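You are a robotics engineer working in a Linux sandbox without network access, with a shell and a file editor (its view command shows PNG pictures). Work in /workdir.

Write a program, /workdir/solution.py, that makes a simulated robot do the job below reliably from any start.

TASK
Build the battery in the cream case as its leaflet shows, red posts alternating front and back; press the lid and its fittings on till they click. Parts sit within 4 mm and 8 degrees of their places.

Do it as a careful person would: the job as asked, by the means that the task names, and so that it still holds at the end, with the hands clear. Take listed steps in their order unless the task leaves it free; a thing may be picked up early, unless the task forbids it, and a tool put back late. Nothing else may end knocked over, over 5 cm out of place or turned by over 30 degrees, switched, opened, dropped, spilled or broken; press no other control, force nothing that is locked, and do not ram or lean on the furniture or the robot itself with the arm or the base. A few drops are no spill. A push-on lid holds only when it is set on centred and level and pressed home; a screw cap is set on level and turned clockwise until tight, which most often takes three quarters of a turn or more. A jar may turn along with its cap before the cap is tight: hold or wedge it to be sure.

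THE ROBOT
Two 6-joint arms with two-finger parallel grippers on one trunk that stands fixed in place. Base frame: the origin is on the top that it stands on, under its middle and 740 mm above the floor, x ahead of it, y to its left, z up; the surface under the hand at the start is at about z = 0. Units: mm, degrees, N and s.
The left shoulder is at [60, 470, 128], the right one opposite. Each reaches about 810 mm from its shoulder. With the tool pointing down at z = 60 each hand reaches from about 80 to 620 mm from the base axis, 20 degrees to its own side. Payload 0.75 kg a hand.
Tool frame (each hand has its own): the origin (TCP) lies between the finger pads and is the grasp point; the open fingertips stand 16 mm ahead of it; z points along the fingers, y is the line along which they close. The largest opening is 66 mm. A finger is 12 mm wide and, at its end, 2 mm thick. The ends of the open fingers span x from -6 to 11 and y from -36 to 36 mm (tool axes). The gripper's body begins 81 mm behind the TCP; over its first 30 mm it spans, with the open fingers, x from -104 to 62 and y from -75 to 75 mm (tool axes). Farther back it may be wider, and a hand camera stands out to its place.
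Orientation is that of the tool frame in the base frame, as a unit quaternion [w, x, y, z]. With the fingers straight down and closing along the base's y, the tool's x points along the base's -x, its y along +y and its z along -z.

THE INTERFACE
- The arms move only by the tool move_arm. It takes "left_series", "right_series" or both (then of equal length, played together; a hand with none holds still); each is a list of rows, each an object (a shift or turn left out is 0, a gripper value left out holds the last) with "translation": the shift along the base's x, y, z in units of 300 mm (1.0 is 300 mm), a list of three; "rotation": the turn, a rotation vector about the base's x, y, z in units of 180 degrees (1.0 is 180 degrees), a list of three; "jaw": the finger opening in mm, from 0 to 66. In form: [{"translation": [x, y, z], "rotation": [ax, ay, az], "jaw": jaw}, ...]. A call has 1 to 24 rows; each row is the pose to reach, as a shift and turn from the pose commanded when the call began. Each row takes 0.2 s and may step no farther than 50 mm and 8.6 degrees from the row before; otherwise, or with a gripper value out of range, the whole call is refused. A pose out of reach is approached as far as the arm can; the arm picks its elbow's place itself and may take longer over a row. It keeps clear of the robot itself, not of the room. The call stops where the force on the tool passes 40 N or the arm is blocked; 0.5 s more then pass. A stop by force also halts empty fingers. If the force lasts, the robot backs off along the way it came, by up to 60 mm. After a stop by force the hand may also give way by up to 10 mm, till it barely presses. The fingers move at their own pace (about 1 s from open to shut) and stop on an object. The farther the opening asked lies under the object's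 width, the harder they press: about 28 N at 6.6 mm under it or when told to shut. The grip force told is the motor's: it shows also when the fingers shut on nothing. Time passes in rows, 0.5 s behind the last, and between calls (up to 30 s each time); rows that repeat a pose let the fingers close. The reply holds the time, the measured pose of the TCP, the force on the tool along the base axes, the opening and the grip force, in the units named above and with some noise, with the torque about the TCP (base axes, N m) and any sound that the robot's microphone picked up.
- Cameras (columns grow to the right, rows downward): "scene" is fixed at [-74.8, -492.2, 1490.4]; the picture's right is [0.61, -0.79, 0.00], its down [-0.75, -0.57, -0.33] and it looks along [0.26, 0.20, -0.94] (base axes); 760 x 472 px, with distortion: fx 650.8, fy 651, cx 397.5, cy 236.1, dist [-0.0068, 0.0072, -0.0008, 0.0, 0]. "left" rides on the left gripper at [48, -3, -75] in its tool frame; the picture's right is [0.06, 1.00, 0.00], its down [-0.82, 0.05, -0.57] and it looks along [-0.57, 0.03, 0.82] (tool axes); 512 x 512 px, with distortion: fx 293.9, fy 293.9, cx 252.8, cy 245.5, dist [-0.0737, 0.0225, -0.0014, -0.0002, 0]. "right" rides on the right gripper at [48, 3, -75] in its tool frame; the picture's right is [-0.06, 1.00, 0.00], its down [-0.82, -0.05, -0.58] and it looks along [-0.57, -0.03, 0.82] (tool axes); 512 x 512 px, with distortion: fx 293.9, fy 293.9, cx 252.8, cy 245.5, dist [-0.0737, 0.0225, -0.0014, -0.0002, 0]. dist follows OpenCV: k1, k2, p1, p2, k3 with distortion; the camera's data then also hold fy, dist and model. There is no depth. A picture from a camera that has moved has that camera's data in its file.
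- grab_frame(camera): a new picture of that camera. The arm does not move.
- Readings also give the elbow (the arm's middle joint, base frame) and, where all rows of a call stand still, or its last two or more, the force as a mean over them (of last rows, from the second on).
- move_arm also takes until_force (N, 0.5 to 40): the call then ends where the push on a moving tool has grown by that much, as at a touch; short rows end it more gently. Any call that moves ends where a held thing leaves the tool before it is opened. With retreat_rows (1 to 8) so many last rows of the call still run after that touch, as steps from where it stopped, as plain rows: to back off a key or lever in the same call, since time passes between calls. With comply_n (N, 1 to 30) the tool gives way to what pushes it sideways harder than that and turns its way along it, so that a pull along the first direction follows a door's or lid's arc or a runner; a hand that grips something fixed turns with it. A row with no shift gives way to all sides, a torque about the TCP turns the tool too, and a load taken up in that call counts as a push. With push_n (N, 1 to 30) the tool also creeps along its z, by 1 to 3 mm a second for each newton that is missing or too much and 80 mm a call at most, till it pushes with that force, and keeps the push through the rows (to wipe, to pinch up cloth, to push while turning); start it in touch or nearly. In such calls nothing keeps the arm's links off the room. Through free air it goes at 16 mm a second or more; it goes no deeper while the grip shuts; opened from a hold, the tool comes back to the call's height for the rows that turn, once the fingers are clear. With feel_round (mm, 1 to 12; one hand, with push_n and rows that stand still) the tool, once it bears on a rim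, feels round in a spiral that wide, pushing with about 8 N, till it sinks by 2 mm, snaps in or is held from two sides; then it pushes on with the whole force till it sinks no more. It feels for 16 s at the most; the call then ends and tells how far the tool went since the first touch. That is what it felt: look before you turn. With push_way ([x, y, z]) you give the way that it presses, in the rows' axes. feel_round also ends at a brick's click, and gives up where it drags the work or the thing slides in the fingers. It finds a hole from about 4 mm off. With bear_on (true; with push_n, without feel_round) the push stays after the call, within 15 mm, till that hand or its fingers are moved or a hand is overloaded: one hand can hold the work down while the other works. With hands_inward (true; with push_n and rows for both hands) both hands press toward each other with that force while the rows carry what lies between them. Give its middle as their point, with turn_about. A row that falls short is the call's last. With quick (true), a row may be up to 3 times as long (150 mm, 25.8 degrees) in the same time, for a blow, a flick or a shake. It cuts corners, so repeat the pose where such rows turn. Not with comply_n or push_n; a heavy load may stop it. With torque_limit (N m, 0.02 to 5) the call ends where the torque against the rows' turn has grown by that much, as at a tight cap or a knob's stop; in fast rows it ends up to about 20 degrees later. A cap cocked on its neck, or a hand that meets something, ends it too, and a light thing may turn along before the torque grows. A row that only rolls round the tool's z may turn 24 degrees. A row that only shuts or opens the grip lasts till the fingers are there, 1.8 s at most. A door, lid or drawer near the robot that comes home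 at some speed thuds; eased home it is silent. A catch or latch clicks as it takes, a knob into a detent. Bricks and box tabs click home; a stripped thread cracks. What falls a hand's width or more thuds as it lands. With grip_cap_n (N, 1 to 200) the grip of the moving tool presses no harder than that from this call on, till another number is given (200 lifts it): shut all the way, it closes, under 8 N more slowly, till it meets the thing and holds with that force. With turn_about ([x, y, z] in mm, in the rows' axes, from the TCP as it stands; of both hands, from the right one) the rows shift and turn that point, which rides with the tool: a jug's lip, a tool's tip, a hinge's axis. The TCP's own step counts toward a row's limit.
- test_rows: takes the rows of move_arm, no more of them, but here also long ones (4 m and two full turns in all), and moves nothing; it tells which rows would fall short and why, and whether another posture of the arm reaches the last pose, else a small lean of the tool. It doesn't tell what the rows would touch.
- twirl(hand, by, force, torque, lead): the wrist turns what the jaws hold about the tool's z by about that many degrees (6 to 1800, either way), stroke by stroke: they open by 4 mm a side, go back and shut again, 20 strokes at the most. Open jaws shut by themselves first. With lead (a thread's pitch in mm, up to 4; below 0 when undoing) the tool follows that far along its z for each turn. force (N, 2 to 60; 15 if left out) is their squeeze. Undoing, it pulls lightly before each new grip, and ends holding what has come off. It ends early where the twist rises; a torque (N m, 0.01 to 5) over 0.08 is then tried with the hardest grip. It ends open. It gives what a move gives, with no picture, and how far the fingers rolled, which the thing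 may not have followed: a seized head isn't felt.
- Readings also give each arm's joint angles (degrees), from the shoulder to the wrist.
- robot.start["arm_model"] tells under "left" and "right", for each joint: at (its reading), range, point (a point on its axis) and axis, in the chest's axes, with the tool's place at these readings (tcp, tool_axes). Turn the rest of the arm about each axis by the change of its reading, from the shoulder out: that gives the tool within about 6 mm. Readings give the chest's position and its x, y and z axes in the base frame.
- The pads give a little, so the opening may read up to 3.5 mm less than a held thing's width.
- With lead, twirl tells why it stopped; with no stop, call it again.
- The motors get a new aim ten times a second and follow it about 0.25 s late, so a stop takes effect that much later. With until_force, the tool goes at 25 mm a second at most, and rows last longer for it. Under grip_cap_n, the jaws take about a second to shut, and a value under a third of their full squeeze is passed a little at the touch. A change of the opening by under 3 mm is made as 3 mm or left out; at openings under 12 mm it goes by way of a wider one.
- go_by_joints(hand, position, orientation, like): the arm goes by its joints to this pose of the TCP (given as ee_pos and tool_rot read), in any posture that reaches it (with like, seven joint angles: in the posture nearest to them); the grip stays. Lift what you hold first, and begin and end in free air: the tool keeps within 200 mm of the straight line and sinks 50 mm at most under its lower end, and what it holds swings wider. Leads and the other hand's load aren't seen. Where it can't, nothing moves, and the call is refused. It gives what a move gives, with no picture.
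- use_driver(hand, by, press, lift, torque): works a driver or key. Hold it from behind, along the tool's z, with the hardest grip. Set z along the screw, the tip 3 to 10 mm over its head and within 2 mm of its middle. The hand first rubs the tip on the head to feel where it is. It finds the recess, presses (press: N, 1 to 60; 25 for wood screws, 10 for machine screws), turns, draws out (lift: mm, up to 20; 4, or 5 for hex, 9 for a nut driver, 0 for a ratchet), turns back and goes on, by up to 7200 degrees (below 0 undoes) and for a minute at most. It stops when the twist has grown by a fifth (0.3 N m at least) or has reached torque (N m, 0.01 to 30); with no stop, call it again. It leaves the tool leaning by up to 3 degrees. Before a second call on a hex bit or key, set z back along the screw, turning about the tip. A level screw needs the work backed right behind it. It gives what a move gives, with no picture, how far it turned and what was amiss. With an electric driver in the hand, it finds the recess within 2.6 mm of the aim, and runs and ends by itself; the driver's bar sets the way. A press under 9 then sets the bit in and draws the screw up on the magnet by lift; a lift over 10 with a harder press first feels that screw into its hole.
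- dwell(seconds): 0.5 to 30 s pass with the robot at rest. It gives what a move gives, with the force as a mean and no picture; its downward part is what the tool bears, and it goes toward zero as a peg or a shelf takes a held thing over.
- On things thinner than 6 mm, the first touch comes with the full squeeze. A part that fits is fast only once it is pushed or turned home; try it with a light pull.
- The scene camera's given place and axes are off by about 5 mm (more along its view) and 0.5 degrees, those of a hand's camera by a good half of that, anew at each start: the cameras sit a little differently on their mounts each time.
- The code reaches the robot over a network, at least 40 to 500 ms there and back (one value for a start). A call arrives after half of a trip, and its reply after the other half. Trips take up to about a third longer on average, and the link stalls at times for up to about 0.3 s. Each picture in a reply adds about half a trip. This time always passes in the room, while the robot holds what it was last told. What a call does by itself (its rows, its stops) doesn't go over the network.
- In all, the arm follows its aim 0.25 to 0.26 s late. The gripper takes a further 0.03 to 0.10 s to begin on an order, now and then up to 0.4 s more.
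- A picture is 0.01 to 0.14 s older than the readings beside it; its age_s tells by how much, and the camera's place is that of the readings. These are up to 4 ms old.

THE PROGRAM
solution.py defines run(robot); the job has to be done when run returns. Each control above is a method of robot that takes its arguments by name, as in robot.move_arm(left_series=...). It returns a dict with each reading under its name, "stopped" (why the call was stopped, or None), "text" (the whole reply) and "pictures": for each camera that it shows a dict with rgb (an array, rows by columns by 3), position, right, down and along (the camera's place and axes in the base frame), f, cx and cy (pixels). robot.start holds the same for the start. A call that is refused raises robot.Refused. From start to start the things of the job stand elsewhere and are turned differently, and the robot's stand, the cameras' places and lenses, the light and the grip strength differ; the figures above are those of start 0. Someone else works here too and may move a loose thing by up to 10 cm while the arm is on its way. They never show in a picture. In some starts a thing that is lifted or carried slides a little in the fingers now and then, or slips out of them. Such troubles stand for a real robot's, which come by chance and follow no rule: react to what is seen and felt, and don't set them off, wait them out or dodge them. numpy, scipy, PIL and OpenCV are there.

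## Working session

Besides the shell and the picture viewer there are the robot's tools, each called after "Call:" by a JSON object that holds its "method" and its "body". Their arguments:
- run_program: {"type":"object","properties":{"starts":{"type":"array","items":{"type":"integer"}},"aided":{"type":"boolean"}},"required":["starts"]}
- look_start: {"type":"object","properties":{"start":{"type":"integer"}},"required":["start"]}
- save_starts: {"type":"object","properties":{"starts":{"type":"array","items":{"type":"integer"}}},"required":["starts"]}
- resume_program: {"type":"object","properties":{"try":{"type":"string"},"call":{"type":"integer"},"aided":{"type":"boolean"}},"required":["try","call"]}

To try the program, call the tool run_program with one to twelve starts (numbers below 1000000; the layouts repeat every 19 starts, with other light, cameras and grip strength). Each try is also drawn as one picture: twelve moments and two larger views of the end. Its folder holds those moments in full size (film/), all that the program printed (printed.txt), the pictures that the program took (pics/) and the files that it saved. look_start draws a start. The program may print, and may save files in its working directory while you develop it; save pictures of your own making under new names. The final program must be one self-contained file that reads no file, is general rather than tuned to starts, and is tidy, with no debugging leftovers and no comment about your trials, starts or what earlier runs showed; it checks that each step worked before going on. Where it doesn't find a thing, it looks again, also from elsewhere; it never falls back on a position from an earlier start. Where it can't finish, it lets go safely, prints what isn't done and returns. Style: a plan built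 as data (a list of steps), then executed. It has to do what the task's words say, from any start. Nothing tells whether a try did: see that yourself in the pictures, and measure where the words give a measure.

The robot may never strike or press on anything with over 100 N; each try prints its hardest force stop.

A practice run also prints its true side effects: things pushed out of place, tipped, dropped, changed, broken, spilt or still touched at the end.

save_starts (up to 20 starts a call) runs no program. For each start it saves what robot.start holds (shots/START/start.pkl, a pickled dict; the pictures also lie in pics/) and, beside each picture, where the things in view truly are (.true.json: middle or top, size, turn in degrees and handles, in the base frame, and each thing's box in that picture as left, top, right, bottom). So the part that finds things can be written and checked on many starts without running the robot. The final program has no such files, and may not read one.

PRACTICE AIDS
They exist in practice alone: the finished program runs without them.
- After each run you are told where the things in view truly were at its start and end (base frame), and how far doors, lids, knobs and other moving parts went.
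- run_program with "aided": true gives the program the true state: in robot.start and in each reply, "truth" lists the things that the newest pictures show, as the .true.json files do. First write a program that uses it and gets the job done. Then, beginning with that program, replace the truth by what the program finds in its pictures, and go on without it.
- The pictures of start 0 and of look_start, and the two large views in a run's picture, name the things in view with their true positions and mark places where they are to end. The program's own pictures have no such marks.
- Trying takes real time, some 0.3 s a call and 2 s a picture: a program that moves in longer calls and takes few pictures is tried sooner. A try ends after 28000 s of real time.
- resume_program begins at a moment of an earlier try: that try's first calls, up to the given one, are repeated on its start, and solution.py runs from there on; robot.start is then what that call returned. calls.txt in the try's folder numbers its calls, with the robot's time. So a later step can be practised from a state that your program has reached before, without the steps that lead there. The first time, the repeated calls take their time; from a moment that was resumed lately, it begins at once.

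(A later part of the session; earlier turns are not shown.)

```bash
cd /workdir/dev; cat parts/p7_hands.py
```

```text
# ---------------------------------------------------------------- picking and seating

HOME = {'left': pose(pointing(-20), (300, 400, 300)), 'right': pose(pointing(15), (330, -400, 270))}
CLEAR_HEIGHT = 165


class Slipped(Trouble):
    """The held part has left the fingers."""


class Plan:
    """A grip for a part: by which arm, the tool's pose in the part's frame, and what speaks against it.
    A fallen pack is taken by another hold at first, and turns between the pads from that."""

    def __init__(self, arm, grip, hold, cost):
        self.arm, self.grip, self.hold, self.first, self.cost = arm, grip, hold, hold, cost

    @property
    def rights(self):
        return self.first is not self.hold

    def arcs(self, T):
        """The joint angles by which the pack that lies at T is tipped up on its foot, and those that swing it upright."""
        first, last = self.first @ pose(p=PADS), self.hold @ pose(p=PADS)
        tools = [tipped(T, np.interp(share, (0, 1), (tilt_of(T), 20)), -2 * share) @ between(first, last, share) @ pose(p=-PADS)
                 for share in np.linspace(0, 1, 15)[1:]]
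        return [self.arm.model.joints(tool) for tool in tools], self.arm.straight(tools[-1], tipped(T) @ self.hold, 9)


class Hands:
    """Moves parts about without touching anything else."""

    def __init__(self, bench):
        self.bench = bench
        self.held = self.plan = self.origin = self.in_hand = None
        self.held_score = 0.

    def load_of(self, arm):
        return (self.held.kind, self.in_hand) if self.held and self.plan.arm is arm else ()

    def moving_points(self, width, kind=None, in_hand=None):
        points = hand_points(width)
        if kind is not None:
            load = apply(in_hand, KINDS[kind].points)
            points = np.vstack([points, np.c_[load, np.full(len(load), 4)]])
        return points

    def least_room(self, arm, path, points, obstacles):
        return min(min(room(points, arm.model.tool(q), obstacles).min(), arm.elbow_room(q)) for q in path)

    def is_free(self, arm, path, points, obstacles):
        return self.least_room(arm, path, points, obstacles) > 0

    def travel_height(self, kind=None, in_hand=None):
        return CLEAR_HEIGHT + (16 if kind is None else max(np.linalg.norm(in_hand[:3, 3]) - 25 * (kind == 'pack'), 16))

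    def raised(self, arm, T, height):
        """The pose lifted to a height and, where that is out of reach or near a wall, shifted into the arm's easy range."""
        up = shifted(T, z=max(height - T[2, 3], 0))
        outward = (up[:3, 3] - SHOULDER[arm.hand]) * (1, 1, 0)
        radius = np.linalg.norm(outward)
        for far in range(0, 210, 15):
            for turn in (180, 0, 50, -50, 130, -130, 90, -90)[:1 + 7 * bool(far)]:
                goal = shifted(up, *rz(np.radians(turn)) @ outward * far / radius)
                if np.hypot(*(goal[:3, 3] - SHOULDER[arm.hand])[:2]) > 205:
                    q = arm.model.joints(goal)
                    if q[2] > np.radians(57) and arm.elbow_room(q) > 8 and room(OPEN_HAND, goal, self.bench.fixtures).min() > 6:
                        return goal
        return up

    def travel(self, arm, T, jaw=None):
        """Goes through free air to T: directly, by a higher way or by way of the arm's home."""
        other = self.bench.other(arm)
        if apart(other.tool, HOME[other.hand])[0] > 40:
            self.park(other)
        load = self.load_of(arm)
        points, obstacles = self.moving_points(max(arm.width, jaw or 0), *load), self.bench.obstacles(self.held)
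        goal, home = arm.model.joints(T), arm.model.joints(HOME[arm.hand])
        high = [arm.model.joints(self.raised(arm, A, max(arm.tool[2, 3], T[2, 3]) + 50)) for A in (arm.tool, T)]
        middle = [np.r_[(arm.q[0] + goal[0]) / 2, home[1:5], q[5]] for q in (arm.q, goal)]
        by_home, best = [np.r_[home[:5], q[5]] for q in (arm.q, goal)], None
        for stops in ([], high, middle, [high[0], *middle, high[1]], by_home, [high[0], *by_home, high[1]]):
            stops = [arm.q, *stops, goal]
            path = [q for a, b in zip(stops, stops[1:]) for q in arm.split(a, b)]
            least = self.least_room(arm, path, points, obstacles)
            if best is None or least > best[0]:
                best = least, path
            if least > min(5, self.least_room(arm, [arm.q, goal], points, obstacles) - 1):
                break
        arrived = best[0] > -4 and arm.follow(best[1], jaw)
        if load:
            self.check_held()
        if not arrived:
            note('  travel', best[0], arm.reply['text'][-300:])
            raise Trouble('no free way for the %s arm' % arm.hand)

    def rise(self, arm, straight=35):
        """Lifts the hand, and what it holds, straight up and then out of the way. An outstretched arm with a load
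        turns its shoulder before its elbow, since their friction together would be taken for a push."""
        load = self.load_of(arm)
        height = self.travel_height(*load)
        clear = min(arm.tool[2, 3] + straight, height)
        for _ in range(5):
            if arm.tool[2, 3] < height - 15:
                up = shifted(arm.tool, z=max(clear - arm.tool[2, 3], 0))
                lift, away = arm.straight(arm.tool, up, 15), arm.straight(up, self.raised(arm, up, height))
                if lift[-1][2] < np.radians(36 + 17 * arm.load):
                    away = [np.r_[away[-1][0], away[-1][1] - .01, lift[-1][2], away[-1][3:]], away[-1]]
                arm.follow(lift + away)
            if load:
                self.check_held()
        if arm.tool[2, 3] < height - 30:
            raise Trouble('the %s hand is stuck' % arm.hand)
        if arm.adrift:
            before = arm.tool
            arm.anchor(forward(arm.hand, arm.aim))
            note('  anchor jump', tw(inv(before) @ arm.tool), arm.reply['time'])

    def park(self, arm):
        self.rise(arm)
        points = self.moving_points(arm.width)
        goal = arm.model.joints(HOME[arm.hand])
        path = arm.split(arm.q, goal)
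        if not self.is_free(arm, path, points, self.bench.obstacles()):
            path = arm.split(arm.q, np.r_[goal[:5], arm.q[5]])
            path += arm.split(path[-1], goal)
        arm.follow(path)

    def stance(self, arm, T, width, obstacles):
        """What speaks against having the tool at T: a strained posture or little room."""
        cost = strain(arm, T)
        if np.isfinite(cost):
            points = hand_points(width)
            left = room(points, T, obstacles)
            cost += np.inf if min(left.min(), from_trunk(T)) < 0 else (1 - left[points[:, 2] < -5].min() / 12).clip(0) ** 2 * 2
            cost += max(17 - from_trunk(T), 0) / 5
        return cost + strain(arm, shifted(T, z=35)) / 3 if np.isfinite(cost) else cost

    def way_in(self, arm, T, height, gap=35):
        up = backed(T, gap)
        top = self.raised(arm, up, height)
        return top, arm.straight(top, up, 25), arm.straight(up, T, 12)

    def grips(self, arm, part, grips, rest=UPRIGHT):
        """All grips that this arm could take of a part where it lies so as to set it down resting thus, the best first."""
        obstacles, plans = self.bench.obstacles(part), []
        for grip in grips:
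            for hold, cost in (item for item in grip.holds if min(tilt_of(rest @ item[0]), tilt_of(part.T @ item[0])) > 125):
                cost += self.stance(arm, part.T @ hold, grip.opening + 2, obstacles)
                cost += sum(np.allclose(hold, tried) for tried in part.tried) / 2
                if np.isfinite(cost):
                    plans.append(Plan(arm, grip, hold, cost + .1 * abs(arm.model.joints(part.T @ hold)[5] - arm.q[5])))
        return sorted(plans, key=lambda plan: plan.cost)

    def can_go(self, arm, T, width, kind, in_hand, obstacles, gap=35):
        """Whether the way down to T and back is free, with and without the part."""
        top, upper, lower = self.way_in(arm, T, self.travel_height(kind, in_hand), gap)
        return (np.isfinite(strain(arm, top))
                and self.is_free(arm, lower, hand_points(width), obstacles)
                and self.is_free(arm, [arm.model.joints(top)] + upper, self.moving_points(width, kind, in_hand), obstacles)
                and (from_trunk(T) > 20 or arm.allows(arm.split(arm.q, upper[0]) + upper + lower)))

    def seatings(self, arm, part, in_hand, width, step):
        """The turns in which a held part could go to its seat, the best first. With a pack, the fingertips dip into its cell."""
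        base, dip, found = self.bench.base(step), 14 * (part.kind == 'pack'), []
        obstacles = [(shape, shifted(T, z=-dip * (shape is base.shape)), span) for shape, T, span in self.bench.obstacles(part)]
        for turn in KINDS[part.kind].turns:
            seat = step.seat @ place(yaw=turn)
            T = base.T @ seat @ inv(in_hand)
            cost = self.stance(arm, T, min(width + 7, 62), obstacles) + strain(arm, shifted(T, z=step.depth + 10)) / 3
            if np.isfinite(cost):
                under_camera = apply(inv(base.T) @ T, (65, 0, 0))
                found.append((cost + max(abs(under_camera[0]) - 70, 0) / 25 + max(abs(under_camera[1]) - 40, 0) / 50, seat))
        return sorted(found, key=lambda item: item[0])

    def plan_for_seat(self, part, step):
        """The best grip by which the right arm can both lift the part and seat it."""
        arm, options = self.bench.right, []
        for plan in self.grips(arm, part, KINDS[part.kind].grips)[:12]:
            for cost, seat in self.seatings(arm, part, inv(plan.hold), plan.grip.width, step)[:1]:
                options.append((plan.cost + cost, plan, seat))
        for _, plan, seat in sorted(options, key=lambda item: item[0]):
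            if self.can_go(arm, part.T @ plan.hold, plan.grip.opening, part.kind, inv(plan.hold), self.bench.obstacles(part)):
                return plan
        return None

    def see_held(self, arm, view, mm=.7, degrees=.8, margin=.06):
        """Finds the held part between the fingers anew; it may have slid or turned there. A new pose has to
        fit the picture better than the known one by the margin. A small part's turn is judged only where no
        margin is needed, before a plain background."""
        self.check_held()
        shape, guess, pads = self.held.shape, arm.tool @ self.in_hand, inv(self.in_hand) @ pose(p=PADS)
        others, turns = self.bench.neighbours(guess, [view], self.held), arm.load or not margin
        known = refine([view], shape, guess, spread(.03, .03), others, widths=(1,))
        fit = refine([view], shape, guess, carried(spread(mm, degrees if turns else .2), pads), others)
        good = max(.5, self.held_score - .12)
        for pitch in (0, -14, 14, -28, 28) if self.held.kind == 'pack' else (0,):
            if fit.score < good:
                start = guess @ pads @ pose(ry(np.radians(pitch))) @ inv(pads)
                wider = locate([view], shape, start, carried(spread((4, 1, 5), (2, 7, 2) if turns else .2), pads), others, good + .05)
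                fit = wider if wider.score > fit.score + .08 else fit
        if fit.score > max(.3, known.score + margin):
            note('  held %.2f -> %.2f' % (known.score, fit.score), tw(inv(arm.tool) @ fit.T @ inv(self.in_hand)))
            self.in_hand, self.held_score = inv(arm.tool) @ fit.T, fit.score
        self.held.T = arm.tool @ self.in_hand
        return fit

    def landings(self, arm, part, in_hand, width, count=24, rest=UPRIGHT):
        """Poses on bare mat, within the reach of this arm and the right one, in which the part could be set down."""
        kind, obstacles = KINDS[part.kind], self.bench.obstacles(part)
        radius = np.hypot(*apply(rest, kind.points)[:, :2].T).max()
        ring = np.array([(r * np.cos(a), r * np.sin(a), 8, 14) for r in np.linspace(0, radius, 5) for a in np.arange(0, 6.2, .3)])
        spots = self.bench.spots[(self.bench.spots[:, 2] > radius + 5) & (self.bench.spots[:, 1] < self.bench.tape), :2]
        awkward = np.max([abs(np.hypot(*(spots - SHOULDER[hand][:2]).T) - 350) for hand in (arm.hand, 'right')], 0)
        awkward += .15 * np.hypot(*(spots - part.T[:2, 3]).T)
        chosen, found, parts = [], [], [other.solid for other in self.bench.known(part)]
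        for spot in spots[np.argsort(awkward)]:
            if len(chosen) < count and all(np.hypot(*(spot - other)) > 30 for other in chosen) and room(ring, place(*spot), parts).min() > 0:
                chosen.append(spot)
                poses = [place(*spot, 0, yaw) @ rest for yaw in range(0, 360, 30)]
                costs = [self.stance(arm, T @ inv(in_hand), width, obstacles) for T in poses]
                found += [(costs[i], poses[i]) for i in np.argsort(costs)[:1 if kind.round and rest is UPRIGHT else 12]]
        return sorted((item for item in found if np.isfinite(item[0])), key=lambda item: item[0])

    def rightings(self, arm, part):
        """The ways to take a fallen pack by its straps from above and tip it upright."""
        lies, obstacles, found = part.T, self.bench.obstacles(part), []
        part.T = upright = tipped(lies)
        plans, part.T = self.grips(arm, part, KINDS['pack'].grips), lies
        for plan in plans:
            turns = [(upright @ plan.hold)[:3, :3] @ ry(np.radians(lean)) for lean in range(-40, 41, 10)]
            tools = [pose(R, apply(lies, (0, 0, 85)) - R @ PADS) for R in turns]
            costs = [self.stance(arm, T, 68, obstacles) + (180 - tilt_of(T)) ** 2 / 400 + max(112 - tilt_of(inv(lies) @ T), 0) ** 2 / 50
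                     if tilt_of(inv(lies) @ T) > 88 else np.inf for T in tools]
            T = tools[np.argmin(costs)]
            plan.first, plan.cost = inv(lies) @ T, plan.cost + min(costs)
            if (np.isfinite(plan.cost) and self.can_go(arm, T, 66, None, None, obstacles)
                    and all(self.is_free(arm, arc, OPEN_HAND, obstacles) for arc in plan.arcs(lies))):
                found.append(plan)
        return found

    def takings(self, part, rest=UPRIGHT):
        """All ways in which either arm could take a part, the best first."""
        kind = KINDS[part.kind]
        plans = [plan for arm in (self.bench.right, self.bench.left)
                 for plan in (self.rightings(arm, part) if part.on_face else self.grips(arm, part, kind.grips + kind.spare_grips, rest))]
        return sorted(plans, key=lambda plan: plan.cost)

    def plan_relay(self, part, step, away_from=None, rest=UPRIGHT):
        """A grip by either arm and a landing where the right arm can take the part, and for a step to its seat."""
        kind, origin, obstacles = KINDS[part.kind], part.T, self.bench.obstacles(part)
        grips, go_on = (kind.grips, self.plan_for_seat) if rest is UPRIGHT else (kind.spare_grips, self.plan_relay)
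        for plan in self.takings(part, rest)[:30]:
            def free(T):
                return self.can_go(plan.arm, T @ plan.hold, plan.grip.opening, part.kind, inv(plan.hold), obstacles)
            options = []
            if free(tipped(origin) if plan.rights else origin):
                for cost, part.T in self.landings(plan.arm, part, inv(plan.hold), plan.grip.opening + 2, rest=rest)[:60]:
                    cost += 0 if away_from is None else 1e3 / np.linalg.norm(part.middle - away_from.middle)
                    options += [(cost + after.cost, part.T) for after in self.grips(self.bench.right, part, grips)[:1]]
            for _, part.T in sorted(options, key=lambda item: item[0])[:8]:
                if free(part.T) and (step is None or go_on(part, step)):
                    landing, part.T = part.T, origin
                    return functools.partial(self.relay, part, plan, landing)
            part.T = origin
        return None

    def plan_turning(self, part, step):
        """A relay of a small fallen part to a place and a rest from which it can be stood up."""
        kind, origin = KINDS[part.kind], part.T
        for turn in kind.turns if kind.small and tilt_of(origin) > 45 else ():
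            part.T = origin @ place(yaw=turn)
            relay = self.plan_relay(part, step, rest=kind.falls[0])
            if relay:
                return relay
        part.T = origin
        return None

    def slides(self, part):
        """The rows of poses by which a fallen pack could slide freely to a bare place, the shortest first."""
        origin, others, body = part.T, self.bench.obstacles(part)[1:], np.c_[KINDS['pack'].points, np.full(len(KINDS['pack'].points), 4)]
        flat = place(yaw=yaw_of(tipped(origin))) @ lying(ry, -90 * np.sign(origin[2, 0]), 13.5, 52)
        middle, least = part.middle, room(body, origin, others).clip(None, 0) - 1
        moves = itertools.product((0, 35, 65, 100, 140, 185), range(0, 360, 30), (0, -35, 35, -70, 70))
        for far, way, turn in sorted((move for move in moves if move[0] or not move[1]), key=lambda move: move[0] + abs(move[2]))[1:]:
            goal = place(*(middle + rz(np.radians(way)) @ (far, 0, 0))[:2], 0, turn) @ flat
            poses = [between(origin, goal, share) for share in np.linspace(0, 1, (far + abs(turn)) // 10 + 1)[1:]]
            swept = np.vstack([apply(T, body[:, :3]) for T in (poses[::-3] if middle[2] < 16 else poses[-1:])])
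            swept = swept[part.shape.distance(apply(inv(origin), swept)) > 12]
            if all((room(body, T, others) > least).all() for T in poses[::-1]) and self.bench.is_bare(swept):
                yield poses

    def plan_tow(self, part, step):
        """A grip at its posts by which a fallen pack is slid to where it can be stood up, or at least nearer."""
        origin, others, options = part.T, self.bench.obstacles(part), []
        plans = [plan for arm in (self.bench.right, self.bench.left) for plan in self.grips(arm, part, TOWING * bool(part.on_face), origin)[:10]
                 if self.can_go(arm, origin @ plan.hold, plan.grip.opening, None, None, others)]
        for poses in self.slides(part) if plans else ():
            part.T = poses[-1]
            gain = np.subtract(*(np.linalg.norm(apply(T, (0, 0, 52)) - SHOULDER['right']) for T in (origin, part.T)))
            after, part.T = [plan.cost for plan in self.takings(part)] + [50 - gain / 10] * bool(gain > 60), origin
            costs = [plan.cost + self.stance(plan.arm, poses[-1] @ plan.hold, plan.grip.opening, others) for plan in plans if after]
            for cost, plan in sorted(zip(costs, plans), key=lambda item: item[0])[:3]:
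                path, width = [plan.arm.model.joints(T @ plan.hold) for T in poses], plan.grip.opening
                if (np.isfinite(cost) and self.is_free(plan.arm, path, hand_points(width), others)
                        and self.can_go(plan.arm, poses[-1] @ plan.hold, width, None, None, others)):
                    options.append((cost + after[0] + len(poses) / 4, plan, poses))
                    break
            if sum(option[0] < 25 for option in options) == 6:
                break
        return functools.partial(self.tow, part, *min(options, key=lambda item: item[0])[1:]) if options else None

    def strokes(self, part, way, far):
        """The pairs of poses between which the shut fingers could slide a part that far, the best first. A link is
        drawn by a corner of the fingertips in its leading hole; other parts are pushed from behind."""
        arm, hand, others, found = self.bench.right, hand_points(0), self.bench.obstacles(part), []
        x, y, _ = part.middle + way * ((apply(part.T, KINDS[part.kind].points) - part.middle) @ way).min() - 9 * way
        hole = apply(part.T, (np.copysign(14, part.T[:3, 0] @ (way + (.1, 0, 0))), 0, 8))
        for yaw, lean, roll in itertools.product(range(0, 360, 15), (-35, -22, 0, 22, 35), range(-30, 31, 15)):
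            R = pointing(yaw_of(part.T) + yaw, lean) @ rx(np.radians(roll))
            if part.kind == 'link':
                A = pose(R, hole - R @ (TIPS - (3 * np.sign(R[2, 0]), 0, 0)))
            else:
                A = pose(R, (x, y, 3 + abs(R[2, :2]) @ (5.75, 2)) - R @ TIPS)
                while room(hand, A, [part.solid]).min() < 2:
                    A = shifted(A, *-3 * way)
            B, cost = shifted(A, *way * (far + 5)), self.stance(arm, A, 0, others) + 9 * (part.kind == 'link' and not lean)
            if np.isfinite(cost):
                found.append((cost + self.stance(arm, B, 0, others) + (abs(lean) + abs(roll)) / 30, A, B))
        return [(A, B) for cost, A, B in sorted(found, key=lambda item: item[0]) if np.isfinite(cost)]

    def plan_push(self, part, step):
        """A stroke of the shut fingers that slides a part out of a corner without setting it rolling."""
        arm, origin, others, options = self.bench.right, part.T, self.bench.obstacles(part), []
        body = np.c_[KINDS[step.kind].points, np.full(len(KINDS[step.kind].points), 1.5)]
        axes = origin[:3, 2 * (KINDS[part.kind].round and tilt_of(origin) > 45):3].T
        for way in (side * np.r_[axis[:2], 0] / np.hypot(*axis[:2]) for axis in axes if abs(axis[2]) < .6 for side in (-1, 1)):
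            for far in (30, 45, 60):
                part.T = shifted(origin, *way * far)
                after, part.T = self.takings(part), origin
                if after and all(room(body, shifted(origin, *way * mm + (0, 0, 5)), others).min() > 0 for mm in range(12, far + 8, 5)):
                    options.append((after[0].cost + far / 30, way, far))
        for _, way, far in sorted(options, key=lambda item: item[0]):
            for A, B in self.strokes(part, way, far)[:10]:
                if self.is_free(arm, arm.straight(A, B, 10), hand_points(0), others) and all(self.can_go(arm, T, 0, None, None, others) for T in (A, B)):
                    return functools.partial(self.push, part, A, B)
        return None

    def plan_clearing(self, part, step):
        """A relay of the loose neighbour that keeps the fingers from this part."""
        for other in sorted(self.bench.loose(), key=lambda other: np.inf if other.lost else np.linalg.norm(other.middle - part.middle))[1:5]:
            if other is not self.bench.case and not other.lost:
                other.lost = True
                helps = any(planner(part, step) for planner in (self.plan_for_seat, self.plan_relay, self.plan_tow, self.plan_push))
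                other.lost = False
                relay = helps and self.plan_relay(other, None, part)
                if relay:
                    return relay
        return None

    def reach(self, part, plan):
        """Brings the open fingers down round a part, looking on the way where it is."""
        arm, views = plan.arm, []
        part.tried.append(plan.hold)
        top, upper, lower = self.way_in(arm, part.T @ plan.first, self.travel_height())
        self.travel(arm, top, plan.grip.opening)
        if not arm.allows(upper + lower):
            part.tried += [plan.hold] * 9
            raise Trouble('the %s arm cannot get down to the %s' % (arm.hand, part.kind))
        for mm, gap, pace in ((5, 39.5, 30), (2, 1.5, 12)):
            views.append(arm.look())
            self.bench.confirm(part, views, mm)
            T = part.T @ shifted(plan.first, z=5 * part.on_face)
            if gap < 20:
                arm.settle(backed(T, 20), PADS, 1.6, 3)
            if not arm.line(backed(T, gap), pace) or (arm.tool[2, 3] > T[2, 3] + gap + 6 and arm.reply[arm.hand + '_wrist_force'][2] > 12):
                raise Trouble('something is in the way of the fingers')
        arm.settle(part.T @ plan.first, PADS)
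        self.bench.confirm(part, views[1:] * bool(part.on_face) + [arm.look()], 1.5)

    def pick(self, part, plan):
        arm, grip = plan.arm, plan.grip
        self.reach(part, plan)
        self.in_hand = inv(arm.tool) @ part.T
        width = arm.jaws(0, 11 if plan.rights else 200)
        if not .82 * grip.width - 1.5 < width < grip.width + 2.5:
            arm.jaws(grip.opening)
            self.bench.lose(part)
            raise Trouble('the fingers shut to %.0f mm on the %s' % (width, part.kind))
        self.held, self.plan, self.origin = part, plan, part.T
        for arc in plan.arcs(part.T) if plan.rights else ():
            arm.follow(arc, free=False)
            self.in_hand = inv(plan.hold)
            self.check_held()
            arm.look(2) #dev
            arm.jaws(0)
        self.in_hand[1, 3], self.held_score, arm.load = inv(plan.hold)[1, 3], 0., KINDS[part.kind].load
        self.rise(arm)
        self.see_held(arm, arm.look(2), 1.2, (2, 2 if arm.load else .8, 2), 0)

    def check_held(self):
        part, arm = self.held, self.plan.arm
        if 'left the tool' in arm.reply['text']:
            arm.send([arm.aim] * 6, 0)
        if arm.width < .6 * self.plan.grip.width:
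            part.T, part.lost, self.held, arm.load = arm.tool @ self.in_hand, True, None, 0.
            raise Slipped('the %s slipped out of the fingers' % part.kind)

    def release(self, arm, width):
        self.held.T = arm.tool @ self.in_hand
        self.held, arm.load = None, 0.
        arm.jaws(width)
        self.rise(arm)

    def set_down(self, landing):
        arm, part = self.plan.arm, self.held
        self.travel(arm, self.way_in(arm, landing @ inv(self.in_hand), self.travel_height(part.kind, self.in_hand))[0])
        for gap in (15, -1.5):
            self.see_held(arm, arm.look(2))
            arm.line(shifted(landing @ inv(self.in_hand), z=gap), 25 if gap > 0 else 6, free=gap > 0)
        self.release(arm, self.plan.grip.opening)
        self.bench.confirm(part, [arm.look()], 3)

    def relay(self, part, plan, landing):
        note('  relay', part.kind, tw(part.T), plan.arm.hand, plan.grip.width, round(tilt_of(plan.hold)), tw(landing))
        self.pick(part, plan)
        self.set_down(landing)

    def tow(self, part, plan, poses):
        arm = plan.arm
        note('  tow', tw(part.T), arm.hand, plan.grip.width, round(tilt_of(plan.hold)), round(tilt_of(part.T @ plan.hold)), tw(poses[-1]))
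        self.reach(part, plan)
        arm.jaws(0)
        arm.follow([arm.model.joints(T @ plan.hold) for T in poses], free=False)
        arm.look() #dev
        part.T = arm.tool @ inv(plan.hold)
        arm.jaws(plan.grip.opening)
        self.rise(arm)
        self.bench.confirm(part, [arm.look()], 9)

    def push(self, part, A, B):
        arm = self.bench.right
        note('  push', part.kind, tw(part.T), A[:3, 3], B[:3, 3], tilt_of(A))
        self.travel(arm, self.way_in(arm, A, self.travel_height())[0], 40)
        before = part.T
        self.bench.confirm(part, [arm.look()], 3)
        A, B = (shifted(T, *(part.T - before)[:2, 3]) for T in (A, B))
        arm.jaws(0)
        for T in (backed(A, 35), shifted(A, z=6)):
            if not arm.line(T, 15):
                raise Trouble('something is in the way of the fingers')
            arm.settle(T, TIPS)
        arm.sink(TIPS, 6)
        arm.look() #dev
        arm.line(B, 6, free=False)
        arm.look() #dev
        self.rise(arm)
        arm.jaws(40)
        part.T = shifted(part.T, *.85 * (B - A)[:2, 3])
        self.bench.confirm(part, [arm.look()], 9)

    def put_back(self):
        """Sets the held part down where it stood or, if that was no firm stand, on a bare spot."""
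        arm, width = self.plan.arm, self.plan.grip.opening + 2
        self.rise(arm)
        if tilt_of(self.origin) < 3 and np.isfinite(self.stance(arm, self.origin @ inv(self.in_hand), width, self.bench.obstacles(self.held))):
            return self.set_down(self.origin)
        self.set_down((self.landings(arm, self.held, self.in_hand, width, 8) + [(0, self.origin)])[0][1])
```

```bash
cd /workdir/dev; cat parts/p8_scout.py
```

```text
# ---------------------------------------------------------------- looking round

SIGHT = np.array([-np.sin(.19), 0, np.cos(.19)])  # in the tool's frame, the middle of the view past the fingers
LOOK_HEIGHT = 185


class Scout(Hands):
    """Finds the case, calibrates the arms on it and finds the loose parts."""

    def __init__(self, bench):
        super().__init__(bench)
        self.mats, self.rounds = {}, 0

    def viewpoint(self, arm, point, distance, R):
        """The tool's pose, with the axes R, from which its camera has a point in the clear; None where it is unsafe."""
        T = pose(R, point - R @ (distance * SIGHT + arm.model.eye[:3, 3]))
        if strain(arm, T) < 1.2 and apply(T, OPEN_HAND[:, :3])[:, 2].min() > LOOK_HEIGHT - 16:
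            if room(OPEN_HAND, T, self.bench.fixtures).min() > 19:
                return T
        return None

    def looks(self, arm, poses):
        """A picture from each of these poses to which there is a free way."""
        for T in poses:
            try:
                self.travel(arm, T, 66)
            except Trouble:
                self.rise(arm)
            else:
                yield arm.look()

    def survey_poses(self, arm, near=None):
        """Poses that show an arm's half of the bench, or what is near a point, in rows that fan out from its
        shoulder. The rows lie otherwise in each round."""
        poses, azimuths = [], range(-18, 110, 20) if arm.hand == 'right' else range(-30, -100, -22)
        for i, azimuth in enumerate(np.array(azimuths) + (7 * self.rounds + 10) % 20 - 10):
            for radius, lean in ((215, -24), (290, -6), (375, 2), (450, 14), (520, 28))[::(-1) ** i]:
                x, y, _ = SHOULDER[arm.hand] + rz(np.radians(azimuth)) @ (radius, 0, 0)
                T = pose(pointing(azimuth, lean), (x, y, 225))
                if strain(arm, T) < 2 and room(OPEN_HAND, T, self.bench.fixtures).min() > 19:
                    if near is None or np.linalg.norm((apply(T, (0, 0, 200)) - near)[:2]) < 210:
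                        poses.append(T)
        return poses

    def seek_case(self):
        """Looks over the middle of the bench, then everywhere, till a picture shows the open case."""
        arm, case = self.bench.right, self.bench.case
        elsewhere = sorted(self.survey_poses(arm), key=lambda T: abs(T[1, 3] + 200) + abs(T[0, 3] - 230))
        for view in self.looks(arm, [pose(pointing(55, -4), (235, -215, 290))] + elsewhere):
            fit = find_case(view)
            if fit.score > .68:
                return self.bench.put(case, place(*apply(fit.T, (0, 0, 92))[:2], 0, yaw_of(fit.T)))
        raise Trouble('the case is not to be seen')

    def telling_poses(self, arm, distances, count):
        """The poses from which the case tells most about an arm's errors, in a short round."""
        options, T = [], self.bench.case.T
        for yaw, lean, roll, distance in itertools.product(range(-165 + 11 * self.rounds % 30, 180, 30), (-18, 0, 20, 40, 55), (-22, 0, 22), distances):
            tool = self.viewpoint(arm, apply(T, (0, 0, 92)), distance, pointing(yaw, lean) @ rx(np.radians(roll)))
            if tool is not None:
                J = np.c_[arm.model.sensitivity(arm.model.joints(tool), T), -np.eye(6)[:, [0, 1, 5]]]
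                options.append((tool, J, spread(.3 * (distance / 200) ** 2, .15 * distance / 200)))
        covariance, chosen = np.diag(np.r_[np.zeros(42), 25, 25, .01]), []
        covariance[:42, :42] = arm.model.covariance
        while options and len(chosen) < count:
            tool, J, noise = options.pop(int(np.argmax([np.linalg.slogdet(J @ covariance @ J.T + noise)[1] - np.linalg.slogdet(noise)[1]
                                                        for _, J, noise in options])))
            covariance = covariance - covariance @ J.T @ np.linalg.solve(J @ covariance @ J.T + noise, J @ covariance)
            chosen.append(tool)
        tour, q = [], arm.q
        while chosen:
            tour.append(chosen.pop(int(np.argmin([abs(arm.model.joints(tool) - q).max() for tool in chosen]))))
            q = arm.model.joints(tour[-1])
        return tour

    def calibrate(self, arm, doubt, distances, count):
        """Fits an arm's errors to many views of the case, and gives those views; none where they disagree."""
        case, guess, sightings, views, agreed = self.bench.case, self.bench.case.T, {}, [], set()
        arm.model.forget()
        prior = arm.model.errors, arm.model.covariance

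        def sight(view):
            view.T = arm.model.tool(view.q) @ arm.model.eye
            fit = sight_case(view, case.T)
            if fit.score < .6 or fit.count < 100:
                return agreed
            fit = refine([view], case.shape, fit.T, carried(spread(20, 10), place(z=92)), widths=(1, 1))
            seen = inv(view.T) @ fit.T
            sightings[view] = view.q, seen, .3 * fit.covariance + carried(spread(.2, .05), inv(seen))
            case.T, misfits = arm.model.solve(prior, sightings.values(), guess, doubt)
            note('  sighting', round(fit.score, 2), misfits.round(0))
            return {view for view, misfit in zip(sightings, misfits) if misfit < 150}

        for view in self.looks(arm, self.telling_poses(arm, distances, count)):
            views.append(view)
            agreed = sight(view)
            if len(views) > 5 and agreed.isdisjoint(views[-4:]):
                break
        for view in views:
            if view not in agreed:
                agreed = sight(view)
        if len(agreed) < .65 * count:
            arm.model.forget()
            self.rounds += 1
            return []
        return views

    def case_stayed(self):
        """Whether the case is where it was; if not, it is found anew."""
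        before = self.bench.case.T
        self.seek_case()
        return min(np.linalg.norm(apply(inv(before) @ self.bench.case.T @ place(yaw=turn), (80, 0, 0)) - (80, 0, 0)) for turn in (0, 180)) < 3

    def read_label(self, views):
        """Turns the case's frame so that its label is at the front, if need be after a look at both long sides."""
        arm, case = self.bench.right, self.bench.case
        for side in (-1, 1):
            if abs(label_side(views, case.T)) < .3:
                face, outward = apply(case.T, (0, 41 * side, 55)), side * case.T[:3, 1]
                tools = [self.viewpoint(arm, face, distance, pointing(yaw, lean))
                         for yaw in range(-180, 180, 20) for lean in (-30, -15, 0, 15, 30) for distance in (250, 320)]
                tools = sorted((T for T in tools if T is not None), key=lambda T: outward @ T[:3, :3] @ SIGHT)
                views = views + list(self.looks(arm, tools[:4:3]))
        note('label', label_side(views, case.T))
        if label_side(views, case.T) < 0:
            case.T = case.T @ place(yaw=180)

    def prepare(self):
        bench, left, right = self.bench, self.bench.left, self.bench.right
        for arm in (left, right):
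            arm.anchor(HOME[arm.hand])
        views = {}
        for _ in range(4):
            if not views.get(right):
                self.seek_case()
                views[right] = self.calibrate(right, spread((30, 30, .01), (.01, .01, 15)), (190, 250), 12)
            if views[right]:
                views[left] = self.calibrate(left, spread(.05, .02), (250, 320, 400, 480), 10)
                views[left] += self.looks(left, self.survey_poses(left) if views[left] else ())
                if not self.case_stayed():
                    views[right] = views[left] = []
                if views[left]:
                    break
        else:
            raise Trouble('the arms could not be calibrated on the case')
        views = views[right] + views[left] + list(self.looks(right, self.survey_poses(right)))
        for view in views:
            model = (left if view.hand == 'left' else right).model
            view.T = model.tool(view.q) @ model.eye
        self.mats = {hand: mat_colour([view for view in views if view.hand == hand]) for hand in SHOULDER}
        self.read_label(views)
        self.take_stock(views, True)

    def look_round(self, near=None):
        """Takes stock anew near a point, or of the whole bench."""
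        self.rounds += 1
        arms = [self.bench.left] * bool(near is None or near[1] > 0) + [self.bench.right]
        views = [view for arm in arms for view in self.looks(arm, self.survey_poses(arm, near))]
        self.take_stock(views, near is None)

    def find_lost(self):
        """Looks for what is lost: where it last was, then all over the bench."""
        for part in self.bench.loose():
            if part.lost and part.T is not None:
                self.look_round(part.T[:3, 3])
        for _ in range(2):
            if any(part.lost for part in self.bench.loose()):
                self.look_round()

    def take_stock(self, views, whole):
        """Checks the loose parts that these pictures show, and looks in them for those that are lost."""
        bench, chart = self.bench, Chart(views, self.mats)
        if whole:
            bench.measure(chart)
        for part in bench.known():
            showing = chart.best_views(KINDS[part.kind], part.T, within=520)
            if part.on is None and len(showing) > 2:
                fit = bench.fit(part, part.T, showing, 2)
                if bench.likeness(part, fit.T, showing) > .42:
                    bench.put(part, fit.T)
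                elif fit.count > 140:
                    note('stock: lost', part.kind, fit.score, fit.count)
                    bench.lose(part)
        for fallen in (False, True):
            for name, kind in KINDS.items():
                missing = [part for part in bench.loose(name) if part.lost]
                if missing:
                    self.find(chart, missing, kind.falls if fallen else [UPRIGHT])
        for part in bench.known(bench.case):
            part.T = shifted(part.T, z=-min(apply(part.T, KINDS[part.kind].points)[:, 2].min() + .3, 0))
        if whole:
            bench.measure(chart)
        bench.note_strays(chart)

    def find(self, chart, missing, rests):
        """Gives lost parts of one kind the places where the chart and the pictures' edges agree on such a part."""
        bench, kind = self.bench, KINDS[missing[0].kind]
        free = ~chart.covered(bench.obstacles(), 2) & (chart.floor[..., 1] < bench.tape + 150 * (kind is KINDS['pack']))
        options = heapq.merge(*(chart.candidates(kind, rest, free) for rest in rests), key=lambda option: -option[0])
        for merit, T in itertools.islice(options, 2 * len(missing) + 14):
            part, views, last = missing[0], chart.best_views(kind, T), missing[0].T
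            if part.kind == 'case' and T[:3, 0] @ last[:3, 0] < 0:
                T = T @ place(yaw=180)
            if views and not bench.is_taken(part.kind, T):
                fits = []
                for twin in [UPRIGHT] + [twin for twin in kind.twins if tilt_of(T @ twin) < 120]:
                    bench.put(part, T @ twin)
                    fits.append(bench.fit(part, part.T, views, 6, .72 if part.kind == 'case' else .58))
                bench.lose(part)
                fit, part.T = max(fits, key=lambda fit: fit.evidence), last
                score = bench.likeness(part, fit.T, views)
                note('   find', part.kind, round(merit, 2), round(score, 2), fit.count, tw(fit.T))
                if score + .35 * merit > .69 and not bench.is_taken(part.kind, fit.T):
                    bench.put(missing.pop(0), fit.T)
                    free &= ~chart.covered([part.solid], 2)
                    if not missing:
                        return
```

```bash
cd /workdir/dev; cat parts/p9_job.py
```

```text
# ---------------------------------------------------------------- the job

HOVER = 5.5


class Step:
    """One part to fit: its seat on the case or lid, how far it slides in, its play there, and how far above that
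    it is lined up. One that clicks rests a little above its seat before, and has spots on its top to press."""

    def __init__(self, name, kind, on, seat, depth, play, rests=0., press_at=(), hover=HOVER):
        self.name, self.kind, self.on, self.seat = name, kind, on, seat
        self.depth, self.play, self.rests, self.press_at, self.hover = depth, play, rests, press_at, hover


PLAN = (
    [Step('pack in cell %d' % (i + 1), 'pack', 'case', place(CELL_X[i], 0, 5, 180 * (i % 2)), 87, 1.1) for i in (0, 2, 4, 1, 3, 5)]
    + [Step('link from cell %d to %d' % (i + 1, i + 2), 'link', 'case', place(CELL_X[i] + 14, POST_Y * (-1) ** i, 93), 16, 1.6)
       for i in (0, 2, 4, 1, 3)]
    + [Step('pillar on cell %d' % (i + 1), 'pillar', 'case', place(CELL_X[i], -POST_Y, 93), 16, 1.6) for i in (0, 5)]
    + [Step('lid', 'lid', 'case', place(0, 0, 88), 4, 1.1, 1.3, [(x, 5, 39) for x in (0, -56, 56)], hover=32),
       Step('charge eye', 'eye', 'lid', place(14, -26, 29), 8, 1., 5.7, [(0, 0, 20)])]
    + [Step('vent strip at the %s end' % end, 'strip', 'lid', place(x, 9, 31), 8, 1., 1.5, [(x, 0, 20) for x in (0, -26, 26)])
       for end, x in (('+', -42), ('-', 42))]
    + [Step(kind, kind, 'lid', place(x, -POST_Y, 27), 20, 1.2, 3, [(0, 0, 23)]) for kind, x in (('red cap', -70), ('black cap', 70))]
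)


class NoPlan(Trouble):
    """There is no way to go on with things as they are known."""


class Fitter(Scout):
    """Carries out the steps of the plan."""

    def __init__(self, bench):
        super().__init__(bench)
        self.clicked = []

    def see_base(self, base, view):
        """Finds the case or the lid anew in a picture that shows only a part of it. True where it was found."""
        others = self.bench.neighbours(base.T, [view], base)
        fit = refine([view], base.shape, base.T, spread((1.2, 1.2, .5), (.15, .15, .4)), others)
        if fit.count > 25 and fit.score < .62:
            wider = locate([view], base.shape, base.T, spread((5, 5, .5), (.15, .15, 2.5)), others, good=.65)
            fit = wider if wider.score > fit.score + .05 else fit
        note('  base %.2f %d' % (fit.score, fit.count), tw(inv(base.T) @ fit.T))
        if fit.count > 25 and fit.score > .45:
            self.bench.put(self.bench.case, fit.T @ inv(base.seat) if base.on else fit.T)
            return fit.count > (30 if fit.score > .7 else 60)
        return False

    def fetch(self, step):
        """Takes a part for this step into the right hand, if need be after moving it or its neighbour to a better spot."""
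        for _ in range(6):
            parts = sorted((part for part in self.bench.loose(step.kind) if not part.lost),
                           key=lambda part: len(part.tried) + np.linalg.norm(part.middle - SHOULDER['right']) / 500)
            if not parts:
                raise NoPlan('no %s is to be found' % step.kind)
            for part in parts:
                plan = self.plan_for_seat(part, step)
                if plan:
                    note('  direct', tw(part.T), round(plan.cost, 1), round(tilt_of(plan.hold)))
                    return self.pick(part, plan)
            planners = self.plan_relay, self.plan_turning, self.plan_tow, self.plan_push, self.plan_clearing
            remedy = next(filter(None, (planner(part, step) for planner in planners for part in parts)), None)
            if remedy is None:
                break
            remedy()
        raise NoPlan('no %s can be gripped where it lies' % step.kind)

    def bring(self, arm, step, again):
        """Carries the held part over its seat. Where it hides all of what it goes on, or did not go in before,
        looks at both from beside the case."""
        base, part = self.bench.base(step), self.held
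        seatings = self.seatings(arm, part, self.in_hand, arm.width, step)
        if not seatings:
            raise Trouble('the %s cannot be seated as it is held' % part.kind)
        seat = seatings[0][1]

        def above(aside=0):
            T = shifted(base.T @ place(y=aside) @ seat @ inv(self.in_hand), z=step.depth + 25)
            return self.raised(arm, T, self.travel_height(part.kind, self.in_hand))
        beside = [aside for aside in (115, -115) if np.isfinite(self.stance(arm, above(aside), arm.width, self.bench.obstacles(part)))]
        for aside in beside + [0] if again or step.kind == 'lid' else [0] + beside:
            self.travel(arm, above(aside))
            view = arm.look(2)
            self.see_held(arm, view, *(1.5, 2, 0) * bool(aside and again))
            if self.see_base(base, view):
                if aside:
                    self.travel(arm, above())
                return seat
        self.bench.lose(self.bench.case)
        raise Trouble('the case is not where it was')

    def height(self, arm, step, seat):
        """How far the held part is above its seat."""
        return (inv(self.bench.base(step).T @ seat) @ arm.tool @ self.in_hand)[2, 3]

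    def line_up(self, arm, step, seat, gap):
        """Brings the held part to that gap above the mouth of its seat, by what the camera shows of both."""
        base, kind = self.bench.base(step), KINDS[step.kind]
        for attempt in range(8):
            view = arm.look(2)
            f1 = self.see_held(arm, view)
            self.see_base(base, view)
            mouth = base.T @ shifted(seat, z=step.depth)
            note('  see %.2f' % f1.score, tw(inv(mouth) @ self.held.T))
            if arm.reply['right_wrist_force'][2] > 25:
                raise Trouble('something is in the way of the %s' % step.kind)
            if arm.correct(mouth @ inv(self.in_hand), self.in_hand[:3, 3], gap, step.play * (.55 + .06 * attempt),
                           5 if kind.round else .8 * abs(kind.points[:, :2]).max(), gap == step.hover):
                return

    def enter(self, arm, step, seat):
        """Lines the held part up above its seat and lets it in. False where it lands on a rim."""
        if not arm.line(shifted(self.bench.base(step).T @ seat @ inv(self.in_hand), z=step.depth + step.hover + 1.5), 15):
            raise Trouble('something is in the way of the %s' % step.kind)
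        for gap in sorted({step.hover, HOVER}, reverse=True):
            self.line_up(arm, step, seat, gap)
        for mm in (6.5 + min(self.height(arm, step, seat) - step.depth, 9), 4):
            arm.sink(self.in_hand[:3, 3], mm)
            self.check_held()
            note('  sunk %.1f' % (step.depth - self.height(arm, step, seat)), arm.reply['right_wrist_force'])
            if step.depth - self.height(arm, step, seat) > min(3.5, step.depth / 6):
                return True
        return False

    def lower(self, arm, step, seat):
        """Lets the part down into its seat. True where it got there, or as near as it does before it clicks."""
        base = self.bench.base(step)
        for slack in (2.2, 5.5):
            arm.line(shifted(base.T @ seat @ inv(self.in_hand), z=-2), 12, free=False)
            f1 = self.see_held(arm, arm.look(2), 1.5, 1.5)
            note('  lowered %.2f' % f1.score, tw(inv(base.T @ seat) @ self.held.T), arm.reply['right_wrist_force'], arm.reply['stopped'])
            if self.height(arm, step, seat) < step.rests + slack:
                return True
        return False

    def insert(self, arm, step):
        """Brings the held part into its seat and presses it if it is to click; where it sticks, tries a little aside."""
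        clicks = arm.clicks
        for attempt, aside in enumerate(((0, 0), (0, 0), (1, 0), (-1, 0), (0, 1), (0, -1))):
            seat = self.held.seat = self.bring(arm, step, attempt > 0)
            if self.enter(arm, step, shifted(seat, *np.multiply(aside, step.play))) and self.lower(arm, step, seat):
                if step.press_at and arm.clicks <= clicks:
                    arm.press(self.in_hand[:3, 3])
                if not step.press_at or self.height(arm, step, seat) < step.rests + 1.2:
                    return
            if step.press_at and arm.clicks > clicks:
                return
            self.rise(arm, step.depth + step.hover + 15)
        raise Trouble('the %s does not go in' % step.kind)

    def press_with_fingertips(self, arm, part, step):
        """Presses a fitting home from above with the shut fingers."""
        obstacles, clicks = self.bench.obstacles(part), arm.clicks
        for spot in step.press_at:
            point = apply(part.T, spot)
            tools = [pose(R, point - R @ TIPS) for R in (pointing(yaw_of(part.T) + yaw, lean) for yaw in range(0, 360, 90) for lean in (0, 12, -12))]
            costs = [self.stance(arm, T, 0, obstacles) + (tilt_of(T) - 180) ** 2 / 400 + .1 * abs(arm.model.joints(T)[5] - arm.q[5]) for T in tools]
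            if arm.clicks <= clicks and np.isfinite(min(costs)):
                T = tools[np.argmin(costs)]
                self.travel(arm, self.raised(arm, T, self.travel_height()), 0)
                arm.line(shifted(T, z=step.rests + 6), 15)
                arm.settle(shifted(T, z=step.rests + 6), TIPS)
                arm.line(shifted(T, z=step.rests - 1), 6, free=False)
                arm.press(TIPS)
                self.rise(arm)

    def inspect(self, arm, part, widely=False):
        """Looks, from here and if need be from elsewhere, where the case has got to, and how the part sits on it."""
        bench, kind, views = self.bench, KINDS[part.kind], []
        tools = [self.viewpoint(arm, apply(part.T, 2 * kind.middle), 215, pointing(yaw, lean)) for yaw in range(-180, 180, 30) for lean in (-15, 0, 15)]
        tools = sorted((T for T in tools if T is not None), key=lambda T: abs(arm.model.joints(T) - arm.q).max())
        for view in self.looks(arm, tools[:1] + tools[5::6][:2]):
            views.append(view)
            found = self.see_base(bench.lid if bench.lid.on else bench.case, view)
            doubt = spread((1.2, 1.2, 1.5), (.7, .7, .01 if kind.round else 1.5))
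            fit = locate(views, part.shape, part.T, doubt * (1 + 3 * widely), bench.neighbours(part.T, views, part), searches=2 * widely)
            note('  inspect %.2f %d' % (fit.score, fit.count), tw(inv(part.T) @ fit.T))
            if found and fit.score > .42:
                break
        if not views:
            raise Trouble('the %s cannot be looked at' % part.kind)
        return fit

    def fit(self, step):
        """Fits one part, and checks it by eye and, if it is to click, by ear."""
        bench, arm, base = self.bench, self.bench.right, self.bench.base(step)
        self.fetch(step)
        part, clicks, doubt = self.held, arm.clicks, None
        part.seat = None
        try:
            self.insert(arm, step)
            self.release(arm, min(arm.width + 9, 62))
        except Slipped as error:
            if part.seat is None or np.hypot(*(part.T - base.T @ part.seat)[:2, 3]) > 10:
                raise
            doubt = error
            self.rise(arm)
        part.on = base
        bench.put(base, base.T)
        try:
            seen = self.inspect(arm, part).score > (.36 if doubt else .26)
            if step.press_at and arm.clicks <= clicks and (seen or not doubt):
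                self.press_with_fingertips(arm, part, step)
                fit = self.inspect(arm, part, arm.clicks <= clicks)
                seen, part.T = fit.score > .4, fit.T if arm.clicks <= clicks else part.T
        except (Trouble, arm.robot.Refused):
            seen = not doubt
        if not (arm.clicks > clicks if step.press_at else seen):
            part.on, part.lost = None, not seen
            raise doubt or Trouble('the %s does not sit home' % step.kind)
        self.clicked += [(part, step)] * bool(step.press_at)

    def secure(self):
        """Where a catch was heard to let go again, presses each fitting once more. True where all are home."""
        arm = self.bench.right
        for part, step in self.clicked:
            if arm.clicks + self.bench.left.clicks < len(self.clicked):
                self.press_with_fingertips(arm, part, step)
        return arm.clicks + self.bench.left.clicks >= len(self.clicked)

    def recover(self, afresh):
        """Frees the hands and finds what has gone astray; afresh, it looks over the whole bench."""
        if self.held:
            self.put_back()
        for arm in (self.bench.right, self.bench.left):
            self.rise(arm)
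        if afresh:
            self.look_round()
        self.find_lost()

    def carry_out(self, step):
        troubles = []
        while len(troubles) < 7 and sum(isinstance(trouble, NoPlan) for trouble in troubles) < 2:
            try:
                if troubles:
                    self.recover(isinstance(troubles[-1], NoPlan))
                return self.fit(step)
            except (Trouble, self.bench.right.robot.Refused) as error:
                troubles.append(error)
                note('TROUBLE', step.name, error)
        raise Trouble(troubles[-1])

    def clear_hands(self):
        for action in [self.put_back] * bool(self.held) + [lambda: self.park(self.bench.right), lambda: self.park(self.bench.left)]:
            try:
                action()
            except (Trouble, self.bench.right.robot.Refused) as error:
                print('While clearing the hands:', error)


def run(robot):
    fitter, steps = Fitter(Bench(robot, [step.kind for step in PLAN])), list(PLAN)
    try:
        fitter.prepare()
        fitter.find_lost()
        while steps:
            fitter.carry_out(steps[0])
            steps.pop(0)
        print('The battery is built.' if fitter.secure() else 'Not done: a fitting has come loose again.')
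    except (Trouble, robot.Refused) as error:
        print('Stopped: %s. Not done: %s.' % (error, ', '.join(step.name for step in steps) or 'pressing a loose fitting home'))
    fitter.clear_hands()
```

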